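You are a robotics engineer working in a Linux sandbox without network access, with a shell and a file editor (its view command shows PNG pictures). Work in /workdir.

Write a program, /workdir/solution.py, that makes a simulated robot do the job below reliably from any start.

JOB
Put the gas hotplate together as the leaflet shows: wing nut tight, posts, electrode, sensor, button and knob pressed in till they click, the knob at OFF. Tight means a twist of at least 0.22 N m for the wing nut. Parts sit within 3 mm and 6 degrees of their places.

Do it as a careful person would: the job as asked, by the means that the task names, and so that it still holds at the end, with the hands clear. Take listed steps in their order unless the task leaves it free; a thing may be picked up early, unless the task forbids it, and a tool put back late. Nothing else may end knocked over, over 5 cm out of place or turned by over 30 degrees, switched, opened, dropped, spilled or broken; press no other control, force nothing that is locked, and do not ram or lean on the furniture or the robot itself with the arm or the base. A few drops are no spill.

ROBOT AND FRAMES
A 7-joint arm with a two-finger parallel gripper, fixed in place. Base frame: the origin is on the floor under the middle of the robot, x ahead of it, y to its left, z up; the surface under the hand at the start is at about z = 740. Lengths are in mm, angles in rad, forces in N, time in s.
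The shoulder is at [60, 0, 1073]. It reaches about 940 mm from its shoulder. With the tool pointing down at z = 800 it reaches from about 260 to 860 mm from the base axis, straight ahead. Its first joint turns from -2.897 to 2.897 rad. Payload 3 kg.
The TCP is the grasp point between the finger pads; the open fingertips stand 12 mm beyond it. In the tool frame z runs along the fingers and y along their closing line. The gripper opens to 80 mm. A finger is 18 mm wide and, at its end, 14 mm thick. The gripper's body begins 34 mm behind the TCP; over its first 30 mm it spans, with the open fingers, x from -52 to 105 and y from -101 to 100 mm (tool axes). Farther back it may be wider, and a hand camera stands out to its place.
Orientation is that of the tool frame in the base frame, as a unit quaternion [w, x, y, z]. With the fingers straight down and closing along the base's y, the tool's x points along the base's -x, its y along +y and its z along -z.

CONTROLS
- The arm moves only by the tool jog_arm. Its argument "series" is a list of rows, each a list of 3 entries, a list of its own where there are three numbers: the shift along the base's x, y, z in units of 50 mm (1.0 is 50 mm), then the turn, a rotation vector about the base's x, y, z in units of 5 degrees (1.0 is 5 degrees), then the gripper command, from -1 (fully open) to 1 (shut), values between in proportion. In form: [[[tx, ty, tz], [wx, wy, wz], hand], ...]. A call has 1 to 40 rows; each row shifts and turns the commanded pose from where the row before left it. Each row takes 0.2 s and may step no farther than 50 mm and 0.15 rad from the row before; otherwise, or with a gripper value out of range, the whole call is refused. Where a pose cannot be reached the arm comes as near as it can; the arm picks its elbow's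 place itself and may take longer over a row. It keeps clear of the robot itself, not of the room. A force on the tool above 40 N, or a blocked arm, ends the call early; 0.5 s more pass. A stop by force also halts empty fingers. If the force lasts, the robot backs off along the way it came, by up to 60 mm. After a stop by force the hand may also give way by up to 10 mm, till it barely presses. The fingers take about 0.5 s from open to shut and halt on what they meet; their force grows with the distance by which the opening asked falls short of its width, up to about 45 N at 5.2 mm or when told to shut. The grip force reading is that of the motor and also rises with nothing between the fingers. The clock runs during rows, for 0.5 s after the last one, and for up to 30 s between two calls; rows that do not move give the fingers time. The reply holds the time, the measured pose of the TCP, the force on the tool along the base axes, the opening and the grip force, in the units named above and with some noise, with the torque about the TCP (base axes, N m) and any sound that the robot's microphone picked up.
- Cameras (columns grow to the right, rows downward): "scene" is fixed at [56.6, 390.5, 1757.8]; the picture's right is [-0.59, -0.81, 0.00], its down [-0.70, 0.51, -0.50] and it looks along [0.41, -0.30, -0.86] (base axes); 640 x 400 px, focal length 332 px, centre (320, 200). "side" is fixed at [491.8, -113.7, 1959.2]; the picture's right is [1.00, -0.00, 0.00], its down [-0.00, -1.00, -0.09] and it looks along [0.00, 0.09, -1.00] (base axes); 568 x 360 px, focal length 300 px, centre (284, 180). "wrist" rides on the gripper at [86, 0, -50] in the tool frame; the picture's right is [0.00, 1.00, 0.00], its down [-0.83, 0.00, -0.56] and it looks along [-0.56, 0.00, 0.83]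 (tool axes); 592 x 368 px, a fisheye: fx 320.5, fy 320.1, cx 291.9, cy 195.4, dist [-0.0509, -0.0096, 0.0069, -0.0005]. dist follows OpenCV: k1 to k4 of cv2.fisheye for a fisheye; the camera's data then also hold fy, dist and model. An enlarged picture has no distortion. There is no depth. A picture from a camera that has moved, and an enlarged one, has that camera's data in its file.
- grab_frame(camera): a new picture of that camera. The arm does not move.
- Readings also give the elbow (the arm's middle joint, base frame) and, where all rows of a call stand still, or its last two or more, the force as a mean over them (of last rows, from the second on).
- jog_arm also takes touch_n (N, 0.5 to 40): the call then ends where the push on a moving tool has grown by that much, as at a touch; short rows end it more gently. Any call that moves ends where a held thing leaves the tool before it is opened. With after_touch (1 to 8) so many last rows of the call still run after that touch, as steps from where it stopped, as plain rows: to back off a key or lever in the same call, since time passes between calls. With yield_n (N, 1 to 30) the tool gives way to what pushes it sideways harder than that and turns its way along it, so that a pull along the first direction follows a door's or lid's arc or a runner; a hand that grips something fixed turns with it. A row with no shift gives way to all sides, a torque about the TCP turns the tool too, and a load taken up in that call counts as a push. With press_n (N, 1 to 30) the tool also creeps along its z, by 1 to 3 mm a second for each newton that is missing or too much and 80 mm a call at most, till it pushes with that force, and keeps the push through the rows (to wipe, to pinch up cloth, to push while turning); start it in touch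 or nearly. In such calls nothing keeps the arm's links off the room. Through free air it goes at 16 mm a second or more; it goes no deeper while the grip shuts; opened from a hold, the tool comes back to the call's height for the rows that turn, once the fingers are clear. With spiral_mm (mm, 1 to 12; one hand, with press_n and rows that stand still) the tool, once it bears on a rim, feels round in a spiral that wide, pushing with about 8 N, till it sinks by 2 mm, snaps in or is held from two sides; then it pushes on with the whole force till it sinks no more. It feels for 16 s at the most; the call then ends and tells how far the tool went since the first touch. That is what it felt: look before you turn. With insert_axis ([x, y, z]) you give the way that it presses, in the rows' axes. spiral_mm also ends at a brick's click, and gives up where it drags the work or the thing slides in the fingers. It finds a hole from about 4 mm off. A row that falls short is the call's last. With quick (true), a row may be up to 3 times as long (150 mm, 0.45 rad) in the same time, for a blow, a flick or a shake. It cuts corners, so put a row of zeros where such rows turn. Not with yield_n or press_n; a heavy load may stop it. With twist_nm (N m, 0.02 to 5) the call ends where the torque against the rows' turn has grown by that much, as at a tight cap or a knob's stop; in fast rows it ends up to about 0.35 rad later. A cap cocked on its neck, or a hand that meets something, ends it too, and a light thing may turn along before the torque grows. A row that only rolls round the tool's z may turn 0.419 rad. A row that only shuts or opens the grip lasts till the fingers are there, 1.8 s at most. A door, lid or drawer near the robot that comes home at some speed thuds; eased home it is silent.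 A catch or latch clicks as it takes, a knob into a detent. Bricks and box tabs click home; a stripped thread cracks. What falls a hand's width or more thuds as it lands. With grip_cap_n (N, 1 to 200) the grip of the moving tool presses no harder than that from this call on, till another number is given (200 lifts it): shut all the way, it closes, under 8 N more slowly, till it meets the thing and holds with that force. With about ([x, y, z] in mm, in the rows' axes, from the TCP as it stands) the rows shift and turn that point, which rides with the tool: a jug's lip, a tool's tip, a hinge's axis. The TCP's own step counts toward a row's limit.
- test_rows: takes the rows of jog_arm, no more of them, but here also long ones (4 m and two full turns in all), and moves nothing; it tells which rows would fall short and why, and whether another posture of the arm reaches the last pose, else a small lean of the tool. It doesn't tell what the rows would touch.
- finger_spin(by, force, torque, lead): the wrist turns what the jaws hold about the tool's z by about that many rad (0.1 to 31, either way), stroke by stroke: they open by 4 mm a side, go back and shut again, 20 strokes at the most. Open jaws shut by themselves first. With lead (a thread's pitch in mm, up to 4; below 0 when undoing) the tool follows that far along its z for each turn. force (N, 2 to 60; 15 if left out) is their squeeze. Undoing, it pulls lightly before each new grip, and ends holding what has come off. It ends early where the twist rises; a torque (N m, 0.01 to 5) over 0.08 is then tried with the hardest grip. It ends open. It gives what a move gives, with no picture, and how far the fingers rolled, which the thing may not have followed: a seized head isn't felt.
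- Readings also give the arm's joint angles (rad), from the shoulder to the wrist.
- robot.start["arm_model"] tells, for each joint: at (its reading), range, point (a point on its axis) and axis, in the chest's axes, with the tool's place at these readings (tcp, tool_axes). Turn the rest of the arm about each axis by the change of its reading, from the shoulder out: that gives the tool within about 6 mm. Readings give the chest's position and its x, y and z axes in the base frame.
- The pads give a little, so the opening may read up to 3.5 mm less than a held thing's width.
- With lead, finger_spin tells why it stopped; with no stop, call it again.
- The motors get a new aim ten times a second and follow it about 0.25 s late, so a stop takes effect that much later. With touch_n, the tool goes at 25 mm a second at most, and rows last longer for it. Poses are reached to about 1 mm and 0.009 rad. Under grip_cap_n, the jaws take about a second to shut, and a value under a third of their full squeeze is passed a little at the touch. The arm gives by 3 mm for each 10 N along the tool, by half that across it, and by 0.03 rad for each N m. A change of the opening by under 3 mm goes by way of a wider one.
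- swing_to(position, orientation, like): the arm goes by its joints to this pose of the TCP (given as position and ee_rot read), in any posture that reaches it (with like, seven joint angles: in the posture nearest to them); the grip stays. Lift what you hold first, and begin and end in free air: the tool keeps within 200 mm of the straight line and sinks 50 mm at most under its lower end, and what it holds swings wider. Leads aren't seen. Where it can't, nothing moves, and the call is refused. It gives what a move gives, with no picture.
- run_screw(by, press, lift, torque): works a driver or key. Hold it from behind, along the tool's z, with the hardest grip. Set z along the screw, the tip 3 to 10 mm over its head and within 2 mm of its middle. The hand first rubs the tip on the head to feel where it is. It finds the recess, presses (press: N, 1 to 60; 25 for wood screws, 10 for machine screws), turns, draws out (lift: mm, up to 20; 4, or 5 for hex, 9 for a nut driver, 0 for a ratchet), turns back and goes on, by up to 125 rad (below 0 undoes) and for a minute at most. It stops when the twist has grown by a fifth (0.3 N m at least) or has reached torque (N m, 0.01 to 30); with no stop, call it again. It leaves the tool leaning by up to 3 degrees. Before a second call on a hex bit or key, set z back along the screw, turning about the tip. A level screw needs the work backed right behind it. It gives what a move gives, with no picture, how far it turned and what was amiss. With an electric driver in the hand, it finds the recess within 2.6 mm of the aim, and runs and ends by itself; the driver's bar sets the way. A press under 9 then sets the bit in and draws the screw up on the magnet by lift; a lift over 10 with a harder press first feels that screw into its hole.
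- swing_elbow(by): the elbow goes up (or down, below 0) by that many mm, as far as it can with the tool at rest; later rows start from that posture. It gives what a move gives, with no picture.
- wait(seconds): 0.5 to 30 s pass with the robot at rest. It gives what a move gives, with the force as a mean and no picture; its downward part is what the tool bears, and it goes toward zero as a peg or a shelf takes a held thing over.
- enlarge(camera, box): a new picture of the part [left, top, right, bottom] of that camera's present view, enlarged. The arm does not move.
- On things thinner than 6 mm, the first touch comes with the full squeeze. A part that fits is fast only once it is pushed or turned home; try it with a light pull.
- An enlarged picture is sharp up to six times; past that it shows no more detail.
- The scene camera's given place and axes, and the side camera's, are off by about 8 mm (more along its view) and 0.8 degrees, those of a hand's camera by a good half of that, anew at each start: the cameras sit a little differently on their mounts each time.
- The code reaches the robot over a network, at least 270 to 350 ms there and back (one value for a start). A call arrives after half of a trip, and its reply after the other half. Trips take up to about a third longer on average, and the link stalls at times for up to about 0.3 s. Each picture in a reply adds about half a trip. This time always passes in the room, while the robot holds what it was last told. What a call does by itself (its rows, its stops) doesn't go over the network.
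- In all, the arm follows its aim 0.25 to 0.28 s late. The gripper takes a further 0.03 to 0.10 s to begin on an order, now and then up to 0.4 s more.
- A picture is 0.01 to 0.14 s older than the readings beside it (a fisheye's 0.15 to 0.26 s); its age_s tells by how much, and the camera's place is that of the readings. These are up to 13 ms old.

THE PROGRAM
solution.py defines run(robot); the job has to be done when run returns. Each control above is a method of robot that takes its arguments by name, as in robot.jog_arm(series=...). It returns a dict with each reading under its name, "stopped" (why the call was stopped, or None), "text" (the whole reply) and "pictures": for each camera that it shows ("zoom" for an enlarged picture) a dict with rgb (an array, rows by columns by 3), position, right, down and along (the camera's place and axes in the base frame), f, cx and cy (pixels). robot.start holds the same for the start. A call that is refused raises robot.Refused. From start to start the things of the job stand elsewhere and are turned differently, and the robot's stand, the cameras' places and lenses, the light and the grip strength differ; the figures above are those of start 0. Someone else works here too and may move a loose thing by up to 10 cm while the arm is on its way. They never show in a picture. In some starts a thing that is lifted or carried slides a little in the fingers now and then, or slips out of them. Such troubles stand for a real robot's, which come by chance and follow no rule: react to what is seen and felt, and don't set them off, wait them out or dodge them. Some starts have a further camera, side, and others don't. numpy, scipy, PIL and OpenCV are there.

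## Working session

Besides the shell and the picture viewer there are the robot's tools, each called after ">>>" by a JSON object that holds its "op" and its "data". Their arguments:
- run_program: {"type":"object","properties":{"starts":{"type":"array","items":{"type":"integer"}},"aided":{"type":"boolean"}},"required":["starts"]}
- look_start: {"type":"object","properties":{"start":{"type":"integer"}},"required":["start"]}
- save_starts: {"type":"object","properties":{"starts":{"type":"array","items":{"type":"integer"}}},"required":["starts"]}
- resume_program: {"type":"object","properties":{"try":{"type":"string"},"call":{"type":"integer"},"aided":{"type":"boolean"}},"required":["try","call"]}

Start 0 reads:
time_s: 0.0
position: [355.9, -329.6, 1072.2]
ee_rot: [0.0, 0.0, 1.0, 0.0]
wrist_force: [-0.1, -0.2, 0.5]
wrist_torque: [0.0, 0.01, -0.01]
width: 80.0
gripper_force: 0.0
joint angles: [0.061, -0.473, -0.827, 2.391, -0.382, 1.115, -0.534]
elbow: [-31.0, -65.1, 1376.7]
chest position: [-0.0, 0.0, 1072.9]
chest axes: [[1.0, 0.0, 0.0], [0.0, 1.0, 0.0], [0.0, 0.0, 1.0]]
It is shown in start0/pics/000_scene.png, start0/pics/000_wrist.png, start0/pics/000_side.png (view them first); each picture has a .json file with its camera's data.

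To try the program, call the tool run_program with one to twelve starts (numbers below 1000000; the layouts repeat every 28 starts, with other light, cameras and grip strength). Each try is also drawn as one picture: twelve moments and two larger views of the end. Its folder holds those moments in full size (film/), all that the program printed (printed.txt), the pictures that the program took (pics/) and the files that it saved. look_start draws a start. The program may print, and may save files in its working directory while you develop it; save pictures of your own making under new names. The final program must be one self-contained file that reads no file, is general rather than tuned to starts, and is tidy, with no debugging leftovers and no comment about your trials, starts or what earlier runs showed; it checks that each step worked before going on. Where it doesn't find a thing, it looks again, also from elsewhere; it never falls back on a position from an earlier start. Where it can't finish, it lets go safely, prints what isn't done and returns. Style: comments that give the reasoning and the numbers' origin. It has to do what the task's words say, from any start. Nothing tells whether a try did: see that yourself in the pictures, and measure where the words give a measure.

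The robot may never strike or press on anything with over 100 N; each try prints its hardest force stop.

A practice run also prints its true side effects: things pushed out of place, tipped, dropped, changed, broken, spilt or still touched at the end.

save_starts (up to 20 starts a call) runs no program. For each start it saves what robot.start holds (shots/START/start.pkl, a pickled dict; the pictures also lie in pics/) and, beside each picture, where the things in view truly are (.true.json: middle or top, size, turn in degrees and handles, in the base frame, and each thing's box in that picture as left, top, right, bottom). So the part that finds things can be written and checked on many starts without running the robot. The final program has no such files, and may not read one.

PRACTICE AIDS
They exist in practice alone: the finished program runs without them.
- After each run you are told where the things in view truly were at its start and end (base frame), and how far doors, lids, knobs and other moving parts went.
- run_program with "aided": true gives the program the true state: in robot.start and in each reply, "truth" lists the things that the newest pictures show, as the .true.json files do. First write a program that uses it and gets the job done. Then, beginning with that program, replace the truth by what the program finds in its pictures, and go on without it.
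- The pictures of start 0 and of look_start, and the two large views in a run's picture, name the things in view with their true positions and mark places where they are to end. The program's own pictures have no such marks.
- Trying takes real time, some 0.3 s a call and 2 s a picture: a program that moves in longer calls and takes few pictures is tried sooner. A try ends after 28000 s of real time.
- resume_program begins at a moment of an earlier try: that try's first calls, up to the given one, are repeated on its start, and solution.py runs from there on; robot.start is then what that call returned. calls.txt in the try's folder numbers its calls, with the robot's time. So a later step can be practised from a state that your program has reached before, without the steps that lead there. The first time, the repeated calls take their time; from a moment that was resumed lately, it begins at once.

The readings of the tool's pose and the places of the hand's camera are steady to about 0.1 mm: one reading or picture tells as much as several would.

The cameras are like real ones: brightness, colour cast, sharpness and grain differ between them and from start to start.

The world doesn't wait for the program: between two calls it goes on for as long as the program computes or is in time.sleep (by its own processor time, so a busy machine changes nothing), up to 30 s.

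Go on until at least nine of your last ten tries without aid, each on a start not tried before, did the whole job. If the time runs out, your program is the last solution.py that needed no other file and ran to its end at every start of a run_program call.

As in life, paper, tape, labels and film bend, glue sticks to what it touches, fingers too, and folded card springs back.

```bash
cd /workdir; ls -laR . | head -50; for f in start0/pics/*.json; do echo $f; cat $f; echo; done; nproc; free -g; python3 -V
```

```text
.:
total 16
drwxr-xr-x  4 agent agent 4096 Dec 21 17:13 .
drwxr-xr-x 22 root  root  4096 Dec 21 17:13 ..
drwxr-xr-x  2 agent agent 4096 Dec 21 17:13 pics
drwxr-xr-x  3 agent agent 4096 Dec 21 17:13 start0

./pics:
total 8
drwxr-xr-x 2 agent agent 4096 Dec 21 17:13 .
drwxr-xr-x 4 agent agent 4096 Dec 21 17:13 ..

./start0:
total 12
drwxr-xr-x 3 agent agent 4096 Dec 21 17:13 .
drwxr-xr-x 4 agent agent 4096 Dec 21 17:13 ..
drwxr-xr-x 2 agent agent 4096 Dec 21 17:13 pics

./start0/pics:
total 932
drwxr-xr-x 2 agent agent   4096 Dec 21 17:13 .
drwxr-xr-x 3 agent agent   4096 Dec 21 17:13 ..
-rw-r--r-- 1 agent agent    196 Jan  1  1970 000_scene.json
-rw-r--r-- 1 agent agent 363863 Jan  1  1970 000_scene.png
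-rw-r--r-- 1 agent agent    192 Jan  1  1970 000_side.json
-rw-r--r-- 1 agent agent 281820 Jan  1  1970 000_side.png
-rw-r--r-- 1 agent agent    274 Jan  1  1970 000_wrist.json
-rw-r--r-- 1 agent agent 286050 Jan  1  1970 000_wrist.png
start0/pics/000_scene.json
{"position": [56.6, 390.5, 1757.8], "right": [-0.5858, -0.8105, 0.0], "down": [-0.6999, 0.5059, -0.5042], "along": [0.4087, -0.2954, -0.8636], "f": 332.3, "cx": 320.0, "cy": 200.0, "age_s": 0.033}
start0/pics/000_side.json
{"position": [491.8, -113.7, 1959.2], "right": [1.0, -0.0029, 0.0], "down": [-0.0029, -0.9962, -0.087], "along": [0.0003, 0.087, -0.9962], "f": 300.4, "cx": 284.0, "cy": 180.0, "age_s": 0.029}
start0/pics/000_wrist.json
{"position": [270.1, -329.4, 1121.8], "right": [0.0009, 1.0, -0.0004], "down": [0.8276, -0.0005, 0.5614], "along": [0.5614, -0.0008, -0.8276], "f": 320.5, "cx": 291.9, "cy": 195.4, "fy": 320.1, "dist": [-0.0509, -0.0096, 0.0069, -0.0005], "model": "fisheye", "age_s": 0.156}
2
               total        used        free      shared  buff/cache   available
Mem:               3           0           3           0           0           3
Swap:              0           0           0
Python 3.13.15
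```

View /workdir/start0/pics/000_scene.png

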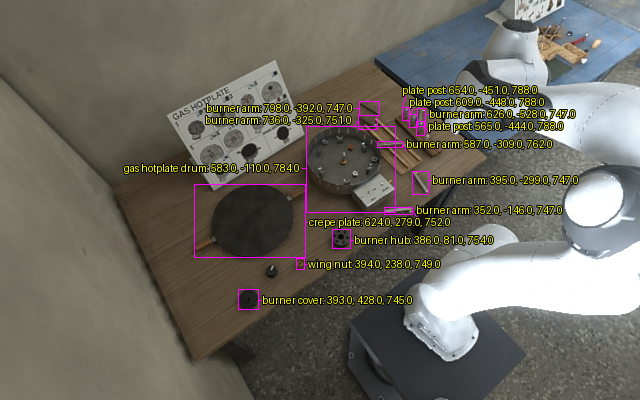

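View /workdir/start0/pics/000_wrist.png

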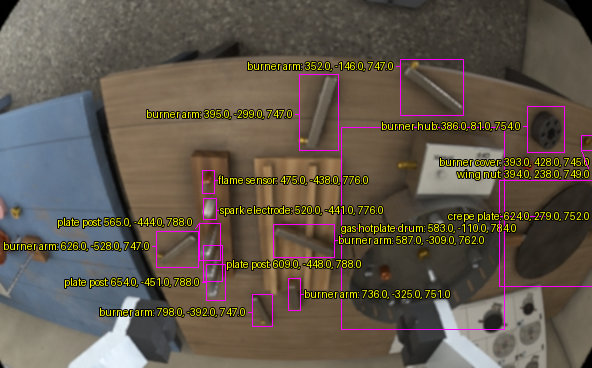

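View /workdir/start0/pics/000_side.png

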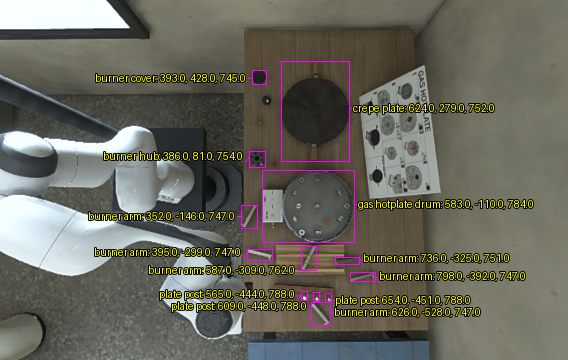

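>>> {"op": "save_starts", "data": {"starts": [0,1,2,3,4,5,6,7,8,9,10,11,12,13]}}

```text
shots/0: start.pkl, pics/000_scene.true.json, pics/000_wrist.true.json, pics/000_side.true.json
shots/1: start.pkl, pics/000_scene.true.json, pics/000_wrist.true.json, pics/000_side.true.json
shots/2: start.pkl, pics/000_scene.true.json, pics/000_wrist.true.json, pics/000_side.true.json
shots/3: start.pkl, pics/000_scene.true.json, pics/000_wrist.true.json, pics/000_side.true.json
shots/4: start.pkl, pics/000_scene.true.json, pics/000_wrist.true.json, pics/000_side.true.json
shots/5: start.pkl, pics/000_scene.true.json, pics/000_wrist.true.json, pics/000_side.true.json
shots/6: start.pkl, pics/000_scene.true.json, pics/000_wrist.true.json, pics/000_side.true.json
shots/7: start.pkl, pics/000_scene.true.json, pics/000_wrist.true.json, pics/000_side.true.json
shots/8: start.pkl, pics/000_scene.true.json, pics/000_wrist.true.json, pics/000_side.true.json
shots/9: start.pkl, pics/000_scene.true.json, pics/000_wrist.true.json, pics/000_side.true.json
shots/10: start.pkl, pics/000_scene.true.json, pics/000_wrist.true.json, pics/000_side.true.json
shots/11: start.pkl, pics/000_scene.true.json, pics/000_wrist.true.json, pics/000_side.true.json
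shots/12: start.pkl, pics/000_scene.true.json, pics/000_wrist.true.json, pics/000_side.true.json
shots/13: start.pkl, pics/000_scene.true.json, pics/000_wrist.true.json, pics/000_side.true.json
```

```bash
cd /workdir; cat > solution.py <<'EOF'
import numpy as np
from PIL import Image
def run(robot):
    print({k:v for k,v in robot.start.items() if k!='pictures'})
    for name,cam,box in [('leaf','scene',[160,55,310,195]),('leaf2','side',[355,60,450,200]),('drum','scene',[300,120,400,215]),('drum2','side',[255,165,360,245]),('left','side',[240,55,360,175]),('right','side',[240,230,390,335])]:
        r=robot.enlarge(camera=cam,box=box)
        print(r['text'])
        p=r['pictures']['zoom']
        print({k:(v if k!='rgb' else v.shape) for k,v in p.items()})
EOF
```

```text
(no output)
```

>>> {"op": "run_program", "data": {"starts": [0], "aided": true}}

```text
start 0: the program ran to its end; ended at 4 s after 6 calls; force stops 0; side effects: none; picture: runs/002_start0/film.png
truly, at the start (base frame, mm): gas hotplate drum middle [583.0, -110.0, 784.0], turned -91.0 degrees; burner hub middle [386.0, 81.0, 754.0], turned -75.0 degrees; burner arm middle [395.0, -299.0, 747.0], turned 166.0 degrees; burner arm middle [626.0, -528.0, 747.0], turned 130.0 degrees; burner arm middle [798.0, -392.0, 747.0], turned -167.0 degrees; burner arm middle [352.0, -146.0, 747.0], turned 62.0 degrees; burner arm middle [587.0, -309.0, 762.0], turned -119.0 degrees; burner arm middle [736.0, -325.0, 751.0], turned 5.0 degrees; burner cover middle [393.0, 428.0, 745.0], turned -42.0 degrees; crepe plate middle [624.0, 279.0, 752.0], turned -93.0 degrees; wing nut middle [394.0, 238.0, 749.0], turned -71.0 degrees; plate post middle [565.0, -444.0, 788.0], turned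 -94.0 degrees; plate post middle [609.0, -448.0, 788.0], turned -94.0 degrees; plate post middle [654.0, -451.0, 788.0], turned -94.0 degrees; spark electrode middle [520.0, -441.0, 776.0], turned -94.0 degrees; flame sensor middle [475.0, -438.0, 776.0], turned -94.0 degrees
truly, at the end (base frame, mm): gas hotplate drum middle [583.0, -110.0, 784.0], turned -91.0 degrees; burner hub middle [386.0, 81.0, 754.0], turned -75.0 degrees; burner arm middle [395.0, -299.0, 747.0], turned 166.0 degrees; burner arm middle [626.0, -528.0, 747.0], turned 130.0 degrees; burner arm middle [798.0, -392.0, 747.0], turned -167.0 degrees; burner arm middle [352.0, -146.0, 747.0], turned 62.0 degrees; burner arm middle [587.0, -309.0, 762.0], turned -119.0 degrees; burner arm middle [736.0, -325.0, 751.0], turned 5.0 degrees; burner cover middle [393.0, 428.0, 745.0], turned -42.0 degrees; crepe plate middle [624.0, 279.0, 752.0], turned -93.0 degrees; wing nut middle [394.0, 238.0, 749.0], turned -71.0 degrees; plate post middle [565.0, -444.0, 788.0], turned -94.0 degrees; plate post middle [609.0, -448.0, 788.0], turned -94.0 degrees; plate post middle [654.0, -451.0, 788.0], turned -94.0 degrees; spark electrode middle [520.0, -441.0, 776.0], turned -94.0 degrees; flame sensor middle [475.0, -438.0, 776.0], turned -94.0 degrees
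, [-1.72788, 1.72788], [-2.86234, 2.86234], [0.10472, 3.03687], [-2.86234, 2.86234], [-0.57596, 3.12414], [-3.64774, 2.07694]], 'point': [[60.0, 0.0, 0.0], [60.0, 0.0, 0.0], [-83.6, -8.7, 281.4], [-30.3, -66.3, 306.8], [280.0, -285.1, 206.3], [280.0, -285.1, 206.3], [355.8, -329.8, 99.2]], 'axis': [[0.0, 0.0, 1.0], [-0.0607, 0.9982, 0.0], [-0.4543, -0.0276, 0.8904], [0.6131, 0.7155, 0.335], [0.7731, -0.4561, -0.4407], [0.5081, 0.8613, 0.0], [-0.0003, 0.0002, -1.0]], 'slides': [False, False, False, False, False, False, False], 'tcp': [355.8, -329.8, -0.8], 'tool_axes': [[-1.0, -0.0002, 0.0003], [-0.0002, 1.0, 0.0002], [-0.0003, 0.0002, -1.0]]}}
2.86 times; it has an f, cx and cy of its own
{'position': array([  56.6,  390.5, 1757.8]), 'right': array([-0.5858, -0.8105,  0.    ]), 'down': array([-0.6999,  0.5059, -0.5042]), 'along': array([ 0.4087, -0.2954, -0.8636]), 'f': 949.6, 'cx': 562.9, 'cy': 414.3, 'age_s': 0.03, 'rgb': (400, 640, 3)}
2.57 times; it has an f, cx and cy of its own
{'position': array([ 491.8, -113.7, 1959.2]), 'right': array([ 1.    , -0.0029,  0.    ]), 'down': array([-0.0029, -0.9962, -0.087 ]), 'along': array([ 3.000e-04,  8.700e-02, -9.962e-01]), 'f': 772.5, 'cx': -20.7, 'cy': 308.6, 'age_s': 0.045, 'rgb': (360, 568, 3)}
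4.21 times; it has an f, cx and cy of its own
{'position': array([  56.6,  390.5, 1757.8]), 'right': array([-0.5858, -0.8105,  0.    ]), 'down': array([-0.6999,  0.5059, -0.5042]), 'along': array([ 0.4087, -0.2954, -0.8636]), 'f': 1399.4, 'cx': 193.7, 'cy': 336.8, 'age_s': 0.05, 'rgb': (400, 640, 3)}
4.50 times; it has an f, cx and cy of its own
{'position': array([ 491.8, -113.7, 1959.2]), 'right': array([ 1.    , -0.0029,  0.    ]), 'down': array([-0.0029, -0.9962, -0.087 ]), 'along': array([ 3.000e-04,  8.700e-02, -9.962e-01]), 'f': 1351.8, 'cx': 178.2, 'cy': 67.5, 'age_s': 0.045, 'rgb': (360, 568, 3)}
3.00 times; it has an f, cx and cy of its own
{'position': array([ 491.8, -113.7, 1959.2]), 'right': array([ 1.    , -0.0029,  0.    ]), 'down': array([-0.0029, -0.9962, -0.087 ]), 'along': array([ 3.000e-04,  8.700e-02, -9.962e-01]), 'f': 901.2, 'cx': 236.0, 'cy': 375.0, 'age_s': 0.03, 'rgb': (360, 568, 3)}
3.43 times; it has an f, cx and cy of its own
{'position': array([ 491.8, -113.7, 1959.2]), 'right': array([ 1.    , -0.0029,  0.    ]), 'down': array([-0.0029, -0.9962, -0.087 ]), 'along': array([ 3.000e-04,  8.700e-02, -9.962e-01]), 'f': 1030.0, 'cx': 177.7, 'cy': -171.4, 'age_s': 0.022, 'rgb': (360, 568, 3)}
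```

```bash
cd /workdir; ls -R runs | head -60; cat runs/002_start0/printed.txt | head -c 7000; echo; cat shots/0/pics/000_side.true.json; cat runs/002_start0/calls.txt
```

```text
runs:
002_start0

runs/002_start0:
calls.txt
film
film.png
pics
printed.txt
solution.py

runs/002_start0/film:
00_0s.png
01_0s.png
02_0s.png
03_0s.png
04_0s.png
05_0s.png
06_4s.png
07_4s.png
08_4s.png
09_4s.png
10_4s.png
11_4s.png

runs/002_start0/pics:
000_scene.json
000_scene.png
000_side.json
000_side.png
000_wrist.json
000_wrist.png
001_zoom.json
001_zoom.png
002_zoom.json
002_zoom.png
003_zoom.json
003_zoom.png
004_zoom.json
004_zoom.png
005_zoom.json
005_zoom.png
006_zoom.json
006_zoom.png
{'stopped': None, 'text': 'time_s: 0.0\nposition: [355.9, -329.6, 1072.2]\nee_rot: [0.0, 0.0, 1.0, 0.0]\nwrist_force: [-0.1, -0.2, 0.5]\nwrist_torque: [0.0, 0.01, -0.01]\nwidth: 80.0\ngripper_force: 0.0\njoint angles: [0.061, -0.473, -0.827, 2.391, -0.382, 1.115, -0.534]\nelbow: [-31.0, -65.1, 1376.7]\nchest position: [-0.0, 0.0, 1072.9]\nchest axes: [[1.0, 0.0, 0.0], [0.0, 1.0, 0.0], [0.0, 0.0, 1.0]]', 'time_s': 0.0, 'position': [355.9, -329.6, 1072.2], 'ee_rot': [0.0, 0.0, 1.0, 0.0], 'wrist_force': [-0.1, -0.2, 0.5], 'wrist_torque': [0.0, 0.01, -0.01], 'width': 80.0, 'gripper_force': 0.0, 'joint angles': [0.061, -0.473, -0.827, 2.391, -0.382, 1.115, -0.534], 'elbow': [-31.0, -65.1, 1376.7], 'chest position': [-0.0, 0.0, 1072.9], 'chest axes': [[1.0, 0.0, 0.0], [0.0, 1.0, 0.0], [0.0, 0.0, 1.0]], 'truth': [{'name': 'gas hotplate drum', 'centre': [583.0, -110.0, 784.0], 'size': [270.0, 347.0, 88.0], 'yaw': -91.0, 'tilt': 0, 'foot_top_z': [740.0, 828.0]}, {'name': 'burner hub', 'centre': [386.0, 81.0, 754.0], 'size': [59.0, 59.0, 28.0], 'yaw': -75.0, 'tilt': 0, 'foot_top_z': [740.0, 768.0]}, {'name': 'burner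 arm', 'centre': [395.0, -299.0, 747.0], 'size': [98.0, 14.0, 23.0], 'yaw': 166.0, 'tilt': 90, 'foot_top_z': [740.0, 754.0]}, {'name': 'burner arm', 'centre': [626.0, -528.0, 747.0], 'size': [98.0, 14.0, 23.0], 'yaw': 130.0, 'tilt': 90, 'foot_top_z': [740.0, 754.0]}, {'name': 'burner arm', 'centre': [798.0, -392.0, 747.0], 'size': [98.0, 14.0, 23.0], 'yaw': -167.0, 'tilt': 90, 'foot_top_z': [740.0, 754.0]}, {'name': 'burner arm', 'centre': [352.0, -146.0, 747.0], 'size': [98.0, 14.0, 23.0], 'yaw': 62.0, 'tilt': 90, 'foot_top_z': [740.0, 754.0]}, {'name': 'burner arm', 'centre': [587.0, -309.0, 762.0], 'size': [98.0, 14.0, 23.0], 'yaw': -119.0, 'tilt': 0, 'foot_top_z': [751.0, 774.0]}, {'name': 'burner arm', 'centre': [736.0, -325.0, 751.0], 'size': [98.0, 14.0, 23.0], 'yaw': 5.0, 'tilt': 12, 'foot_top_z': [730.0, 772.0]}, {'name': 'burner cover', 'centre': [393.0, 428.0, 745.0], 'size': [58.0, 58.0, 11.0], 'yaw': -42.0, 'tilt': 0, 'foot_top_z': [740.0, 751.0]}, {'name': 'crepe plate', 'centre': [624.0, 279.0, 752.0], 'size': [416.0, 280.0, 24.0], 'yaw': -93.0, 'tilt': 0, 'foot_top_z': [740.0, 764.0]}, {'name': 'wing nut', 'centre': [394.0, 238.0, 749.0], 'size': [40.0, 18.0, 19.0], 'yaw': -71.0, 'tilt': 0, 'foot_top_z': [740.0, 759.0]}, {'name': 'plate post', 'centre': [565.0, -444.0, 788.0], 'size': [16.0, 16.0, 76.0], 'yaw': -94.0, 'tilt': 0, 'foot_top_z': [750.0, 826.0]}, {'name': 'plate post', 'centre': [609.0, -448.0, 788.0], 'size': [16.0, 16.0, 76.0], 'yaw': -94.0, 'tilt': 0, 'foot_top_z': [750.0, 826.0]}, {'name': 'plate post', 'centre': [654.0, -451.0, 788.0], 'size': [16.0, 16.0, 76.0], 'yaw': -94.0, 'tilt': 0, 'foot_top_z': [750.0, 826.0]}, {'name': 'spark electrode', 'centre': [520.0, -441.0, 776.0], 'size': [13.0, 13.0, 55.0], 'yaw': -94.0, 'tilt': 0, 'foot_top_z':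 [748.0, 803.0]}, {'name': 'flame sensor', 'centre': [475.0, -438.0, 776.0], 'size': [12.0, 12.0, 56.0], 'yaw': -94.0, 'tilt': 0, 'foot_top_z': [748.0, 804.0]}], 'arm_model': {'at': [0.06074, -0.47264, -0.82729, 2.39058, -0.3824, 1.11474, -0.5332], 'range': [[-2.86234, 2.86234], [-1.72788, 1.72788], [-2.86234, 2.86234], [0.10472, 3.03687], [-2.86234, 2.86234], [-0.57596, 3.12414], [-3.64774, 2.07694]], 'point': [[60.0, 0.0, 0.0], [60.0, 0.0, 0.0], [-83.6, -8.7, 281.4], [-30.3, -66.3, 306.8], [280.0, -285.1, 206.3], [280.0, -285.1, 206.3], [355.8, -329.8, 99.2]], 'axis': [[0.0, 0.0, 1.0], [-0.0607, 0.9982, 0.0], [-0.4543, -0.0276, 0.8904], [0.6131, 0.7155, 0.335], [0.7731, -0.4561, -0.4407], [0.5081, 0.8613, 0.0], [-0.0003, 0.0002, -1.0]], 'slides': [False, False, False, False, False, False, False], 'tcp': [355.8, -329.8, -0.8], 'tool_axes': [[-1.0, -0.0002, 0.0003], [-0.0002, 1.0, 0.0002], [-0.0003, 0.0002, -1.0]]}}
2.86 times; it has an f, cx and cy of its own
{'position': array([  56.6,  390.5, 1757.8]), 'right': array([-0.5858, -0.8105,  0.    ]), 'down': array([-0.6999,  0.5059, -0.5042]), 'along': array([ 0.4087, -0.2954, -0.8636]), 'f': 949.6, 'cx': 562.9, 'cy': 414.3, 'age_s': 0.03, 'rgb': (400, 640, 3)}
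2.57 times; it has an f, cx and cy of its own
{'position': array([ 491.8, -113.7, 1959.2]), 'right': array([ 1.    , -0.0029,  0.    ]), 'down': array([-0.0029, -0.9962, -0.087 ]), 'along': array([ 3.000e-04,  8.700e-02, -9.962e-01]), 'f': 772.5, 'cx': -20.7, 'cy': 308.6, 'age_s': 0.045, 'rgb': (360, 568, 3)}
4.21 times; it has an f, cx and cy of its own
{'position': array([  56.6,  390.5, 1757.8]), 'right': array([-0.5858, -0.8105,  0.    ]), 'down': array([-0.6999,  0.5059, -0.5042]), 'along': array([ 0.4087, -0.2954, -0.8636]), 'f': 1399.4, 'cx': 193.7, 'cy': 336.8, 'age_s': 0.05, 'rgb': (400, 640, 3)}
4.50 times; it has an f, cx and cy of its own
{'position': array([ 491.8, -113.7, 1959.2]), 'right': array([ 1.    , -0.0029,  0.    ]), 'down': array([-0.0029, -0.9962, -0.087 ]), 'along': array([ 3.000e-04,  8.700e-02, -9.962e-01]), 'f': 1351.8, 'cx': 178.2, 'cy': 67.5, 'age_s': 0.045, 'rgb': (360, 568, 3)}
3.00 times; it has an f, cx and cy of its own
{'position': array([ 491.8, -113.7, 1959.2]), 'right': array([ 1.    , -0.0029,  0.    ]), 'down': array([-0.0029, -0.9962, -0.087 ]), 'along': array([ 3.000e-04,  8.700e-02, -9.962e-01]), 'f': 901.2, 'cx': 236.0, 'cy': 375.0, 'age_s': 0.03, 'rgb': (360, 568, 3)}
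3.43 times; it has an f, cx and cy of its own
{'position': array([ 491.8, -113.7, 1959.2]), 'right': array([ 1.    , -0.0029,  0.    ]), 'down': array([-0.0029, -0.9962, -0.087 ]), 'along': array([ 3.000e-04,  8.700e-02, -9.962e-01]), 'f': 1030.0, 'cx': 177.7, 'cy': -171.4, 'age_s': 0.022, 'rgb': (360, 568, 3)}

{"time_s": 0.0, "things": [{"name": "gas hotplate drum", "centre": [583.0, -110.0, 784.0], "size": [270.0, 347.0, 88.0], "yaw": -91.0, "tilt": 0, "foot_top_z": [740.0, 828.0], "box": [262, 170, 354, 242]}, {"name": "burner hub", "centre": [386.0, 81.0, 754.0], "size": [59.0, 59.0, 28.0], "yaw": -75.0, "tilt": 0, "foot_top_z": [740.0, 768.0], "box": [249, 151, 265, 167]}, {"name": "burner arm", "centre": [395.0, -299.0, 747.0], "size": [98.0, 14.0, 23.0], "yaw": 166.0, "tilt": 90, "foot_top_z": [740.0, 754.0], "box": [247, 249, 272, 260]}, {"name": "burner arm", "centre": [626.0, -528.0, 747.0], "size": [98.0, 14.0, 23.0], "yaw": 130.0, "tilt": 90, "foot_top_z": [740.0, 754.0], "box": [311, 302, 330, 325]}, {"name": "burner arm", "centre": [798.0, -392.0, 747.0], "size": [98.0, 14.0, 23.0], "yaw": -167.0, "tilt": 90, "foot_top_z": [740.0, 754.0], "box": [350, 272, 375, 281]}, {"name": "burner arm", "centre": [352.0, -146.0, 747.0], "size": [98.0, 14.0, 23.0], "yaw": 62.0, "tilt": 90, "foot_top_z": [740.0, 754.0], "box": [241, 205, 257, 228]}, {"name": "burner arm", "centre": [587.0, -309.0, 762.0], "size": [98.0, 14.0, 23.0], "yaw": -119.0, "tilt": 0, "foot_top_z": [751.0, 774.0], "box": [301, 246, 316, 270]}, {"name": "burner arm", "centre": [736.0, -325.0, 751.0], "size": [98.0, 14.0, 23.0], "yaw": 5.0, "tilt": 12, "foot_top_z": [730.0, 772.0], "box": [335, 257, 359, 264]}, {"name": "burner cover", "centre": [393.0, 428.0, 745.0], "size": [58.0, 58.0, 11.0], "yaw":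 -42.0, "tilt": 0, "foot_top_z": [740.0, 751.0], "box": [252, 70, 266, 84]}, {"name": "crepe plate", "centre": [624.0, 279.0, 752.0], "size": [416.0, 280.0, 24.0], "yaw": -93.0, "tilt": 0, "foot_top_z": [740.0, 764.0], "box": [281, 61, 349, 161]}, {"name": "wing nut", "centre": [394.0, 238.0, 749.0], "size": [40.0, 18.0, 19.0], "yaw": -71.0, "tilt": 0, "foot_top_z": [740.0, 759.0]}, {"name": "plate post", "centre": [565.0, -444.0, 788.0], "size": [16.0, 16.0, 76.0], "yaw": -94.0, "tilt": 0, "foot_top_z": [750.0, 826.0], "box": [301, 291, 307, 300]}, {"name": "plate post", "centre": [609.0, -448.0, 788.0], "size": [16.0, 16.0, 76.0], "yaw": -94.0, "tilt": 0, "foot_top_z": [750.0, 826.0], "box": [313, 292, 319, 301]}, {"name": "plate post", "centre": [654.0, -451.0, 788.0], "size": [16.0, 16.0, 76.0], "yaw": -94.0, "tilt": 0, "foot_top_z": [750.0, 826.0], "box": [325, 293, 331, 302]}, {"name": "spark electrode", "centre": [520.0, -441.0, 776.0], "size": [13.0, 13.0, 55.0], "yaw": -94.0, "tilt": 0, "foot_top_z": [748.0, 803.0]}, {"name": "flame sensor", "centre": [475.0, -438.0, 776.0], "size": [12.0, 12.0, 56.0], "yaw": -94.0, "tilt": 0, "foot_top_z": [748.0, 804.0]}]}1 0.2 s enlarge
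2 0.8 s enlarge
3 1.4 s enlarge
4 2.0 s enlarge
5 2.6 s enlarge
6 3.1 s enlarge
```

View /workdir/runs/002_start0/pics/001_zoom.png

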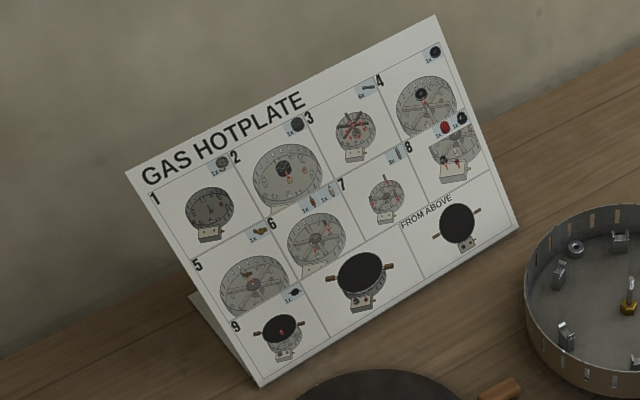

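View /workdir/runs/002_start0/pics/003_zoom.png

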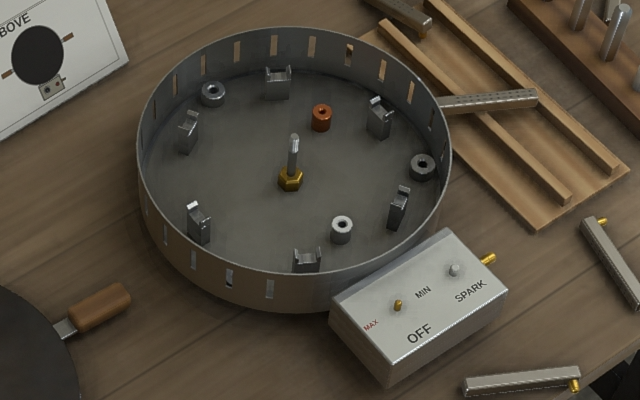

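View /workdir/runs/002_start0/pics/004_zoom.png

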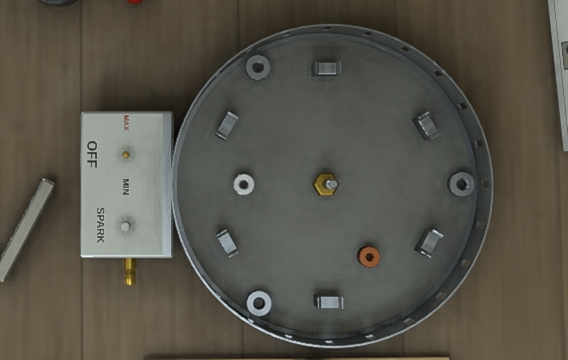

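View /workdir/runs/002_start0/pics/005_zoom.png

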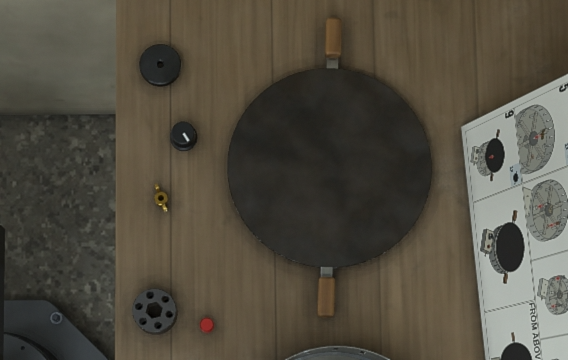

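View /workdir/runs/002_start0/pics/006_zoom.png

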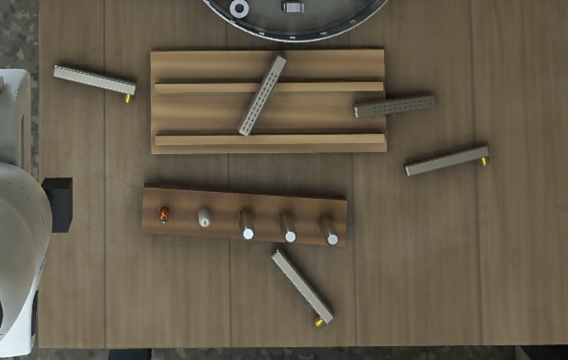

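View /workdir/runs/002_start0/film.png

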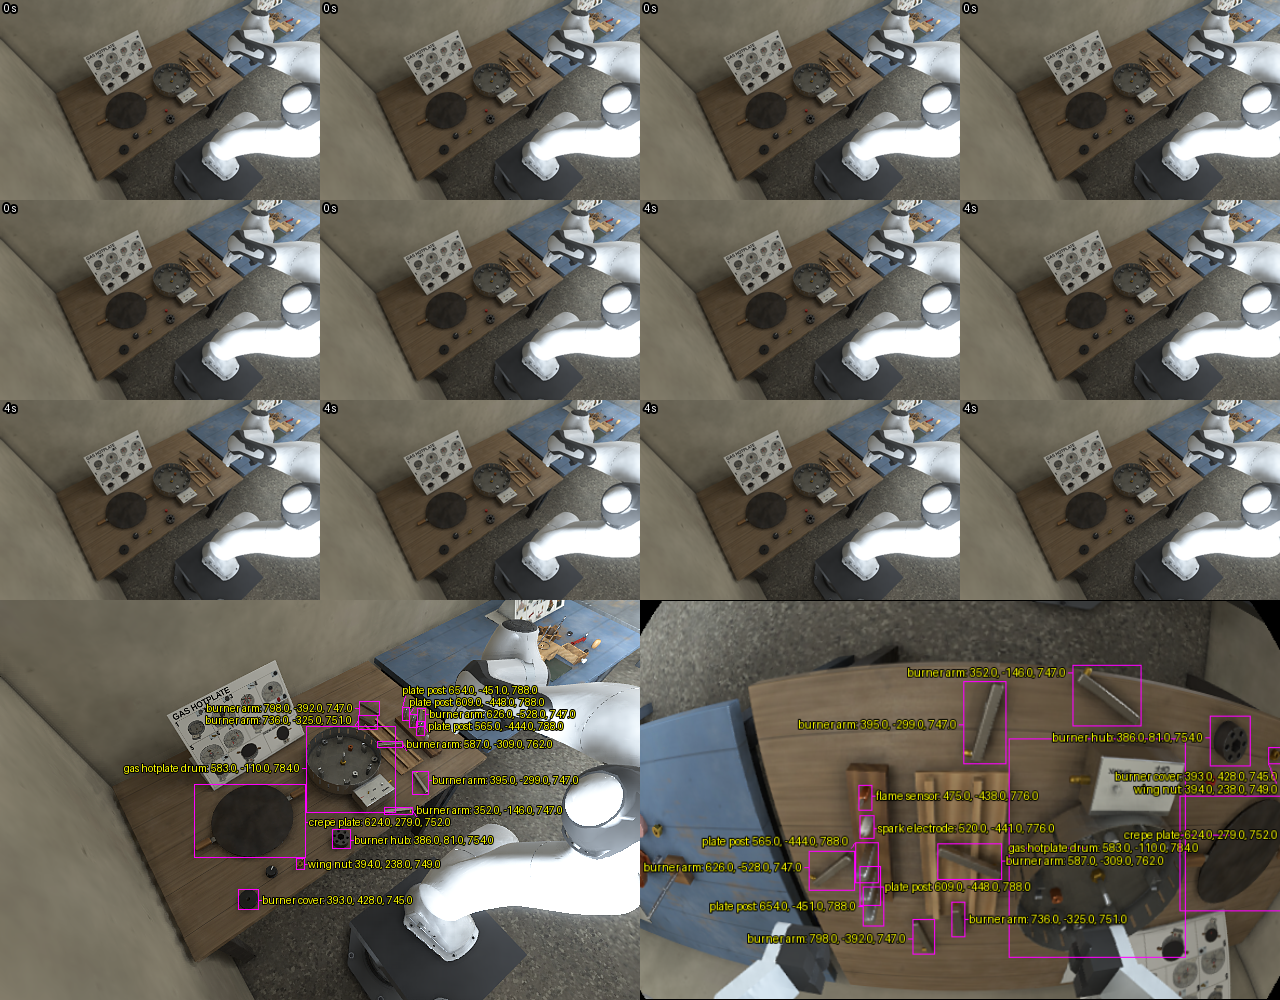

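```bash
cd /workdir; cat > /tmp/m.py <<'EOF'
import pickle, numpy as np, json
from PIL import Image
ims=[]
for s in range(14):
    d=pickle.load(open(f'shots/{s}/start.pkl','rb'))
    print(s,d['position'],d['joint angles'],d['chest position'],list(d['pictures']), {k:(v['rgb'].shape, np.round(v['position']).tolist(), v['f']) for k,v in d['pictures'].items()})
    ims.append(d['pictures']['scene']['rgb'])
for k in range(0,14,6):
    W=Image.new('RGB',(640*3,400*2))
    for i,im in enumerate(ims[k:k+6]):
        W.paste(Image.fromarray(im),((i%3)*640,(i//3)*400))
    W.save(f'/tmp/sc{k}.png')
EOF
python3 /tmp/m.py
```

```text
0 [355.9, -329.6, 1072.2] [0.061, -0.473, -0.827, 2.391, -0.382, 1.115, -0.534] [-0.0, 0.0, 1072.9] ['scene', 'wrist', 'side'] {'scene': ((400, 640, 3), [57.0, 390.0, 1758.0], 332.3), 'wrist': ((368, 592, 3), [270.0, -329.0, 1122.0], 320.5), 'side': ((360, 568, 3), [492.0, -114.0, 1959.0], 300.4)}
1 [155.6, -400.9, 1056.1] [-1.314, -0.394, -0.023, 2.524, -0.01, 1.012, -1.328] [0.0, 0.1, 1073.2] ['scene', 'wrist', 'side'] {'scene': ((400, 640, 3), [538.0, 504.0, 1758.0], 318.9), 'wrist': ((368, 592, 3), [70.0, -400.0, 1106.0], 320.5), 'side': ((360, 568, 3), [460.0, -398.0, 1954.0], 252.3)}
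2 [477.7, -155.1, 1110.8] [-0.188, -0.342, -0.152, 2.327, -0.056, 1.154, -0.309] [0.0, 0.1, 1073.0] ['scene', 'wrist', 'side'] {'scene': ((400, 640, 3), [-175.0, -303.0, 1750.0], 448.7), 'wrist': ((368, 592, 3), [392.0, -154.0, 1161.0], 320.5), 'side': ((360, 568, 3), [174.0, 228.0, 2205.0], 494.5)}
3 [376.2, 260.6, 1077.0] [0.677, -0.424, 0.01, 2.494, 0.005, 1.073, 0.684] [0.0, 0.1, 1073.1] ['scene', 'wrist', 'side'] {'scene': ((400, 640, 3), [-7.0, -638.0, 1499.0], 449.9), 'wrist': ((368, 592, 3), [290.0, 261.0, 1126.0], 320.5), 'side': ((360, 568, 3), [239.0, 327.0, 1879.0], 276.0)}
4 [335.4, -351.0, 1057.2] [0.136, -0.518, -0.962, 2.4, -0.473, 1.107, -0.532] [-0.1, 0.1, 1072.9] ['scene', 'wrist', 'side'] {'scene': ((400, 640, 3), [790.0, -559.0, 1826.0], 311.6), 'wrist': ((368, 592, 3), [249.0, -351.0, 1106.0], 320.5), 'side': ((360, 568, 3), [270.0, 225.0, 1977.0], 305.3)}
5 [424.7, 1.7, 1052.6] [0.017, -0.553, -0.012, 2.66, -0.007, 1.033, 0.012] [0.1, 0.2, 1072.9] ['scene', 'wrist', 'side'] {'scene': ((400, 640, 3), [-185.0, 458.0, 1728.0], 341.8), 'wrist': ((368, 592, 3), [339.0, 2.0, 1102.0], 320.5), 'side': ((360, 568, 3), [445.0, 328.0, 1919.0], 452.3)}
6 [393.4, 358.5, 1076.6] [0.817, -0.176, 0.005, 2.255, 0.002, 1.063, 0.82] [0.0, 0.0, 1072.9] ['scene', 'wrist', 'side'] {'scene': ((400, 640, 3), [48.0, -689.0, 1465.0], 475.8), 'wrist': ((368, 592, 3), [307.0, 359.0, 1126.0], 320.5), 'side': ((360, 568, 3), [76.0, 248.0, 2267.0], 462.2)}
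7 [359.9, 371.2, 1083.7] [0.888, -0.218, 0.002, 2.281, 0.0, 1.079, 0.89] [-0.1, -0.1, 1072.9] ['scene', 'wrist', 'side'] {'scene': ((400, 640, 3), [681.0, -378.0, 1576.0], 403.7), 'wrist': ((368, 592, 3), [274.0, 371.0, 1133.0], 320.5), 'side': ((360, 568, 3), [146.0, 194.0, 1914.0], 309.7)}
8 [393.8, 109.7, 1033.5] [0.419, -0.578, -0.101, 2.728, -0.066, 0.99, 0.37] [-0.0, 0.0, 1072.9] ['scene', 'wrist', 'side'] {'scene': ((400, 640, 3), [186.0, -660.0, 1607.0], 432.0), 'wrist': ((368, 592, 3), [308.0, 109.0, 1083.0], 320.5), 'side': ((360, 568, 3), [258.0, -8.0, 1949.0], 392.2)}
9 [393.5, -272.9, 1016.2] [0.264, -0.461, -0.925, 2.508, -0.443, 0.972, -0.346] [-0.0, 0.0, 1072.9] ['scene', 'wrist', 'side'] {'scene': ((400, 640, 3), [602.0, -671.0, 1700.0], 325.7), 'wrist': ((368, 592, 3), [307.0, -273.0, 1066.0], 320.5), 'side': ((360, 568, 3), [110.0, -1102.0, 2233.0], 494.5)}
10 [432.5, 0.8, 1074.8] [0.01, -0.548, -0.007, 2.597, -0.003, 1.093, 0.007] [0.1, 0.0, 1072.8] ['scene', 'wrist', 'side'] {'scene': ((400, 640, 3), [-335.0, -445.0, 1578.0], 494.1), 'wrist': ((368, 592, 3), [347.0, 0.0, 1124.0], 320.5), 'side': ((360, 568, 3), [517.0, 21.0, 1904.0], 285.0)}
11 [478.5, -61.5, 1110.8] [-0.124, -0.41, -0.019, 2.391, -0.009, 1.159, -0.138] [-0.2, 0.0, 1072.9] ['scene', 'wrist', 'side'] {'scene': ((400, 640, 3), [-509.0, -495.0, 1543.0], 500.3), 'wrist': ((368, 592, 3), [392.0, -62.0, 1161.0], 320.5), 'side': ((360, 568, 3), [77.0, -165.0, 1953.0], 494.5)}
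12 [380.4, 410.7, 1028.6] [0.895, -0.031, 0.014, 2.222, 0.0, 0.951, 0.908] [0.2, 0.0, 1072.9] ['scene', 'wrist', 'side'] {'scene': ((400, 640, 3), [65.0, -966.0, 1668.0], 549.5), 'wrist': ((368, 592, 3), [295.0, 411.0, 1078.0], 320.5), 'side': ((360, 568, 3), [173.0, 382.0, 1929.0], 307.9)}
13 [447.8, 8.8, 1074.9] [0.021, -0.496, 0.002, 2.557, 0.0, 1.08, 0.023] [-0.0, -0.1, 1073.0] ['scene', 'wrist', 'side'] {'scene': ((400, 640, 3), [-5.0, -675.0, 2068.0], 549.5), 'wrist': ((368, 592, 3), [362.0, 8.0, 1124.0], 320.5), 'side': ((360, 568, 3), [-75.0, 16.0, 2222.0], 494.5)}
```

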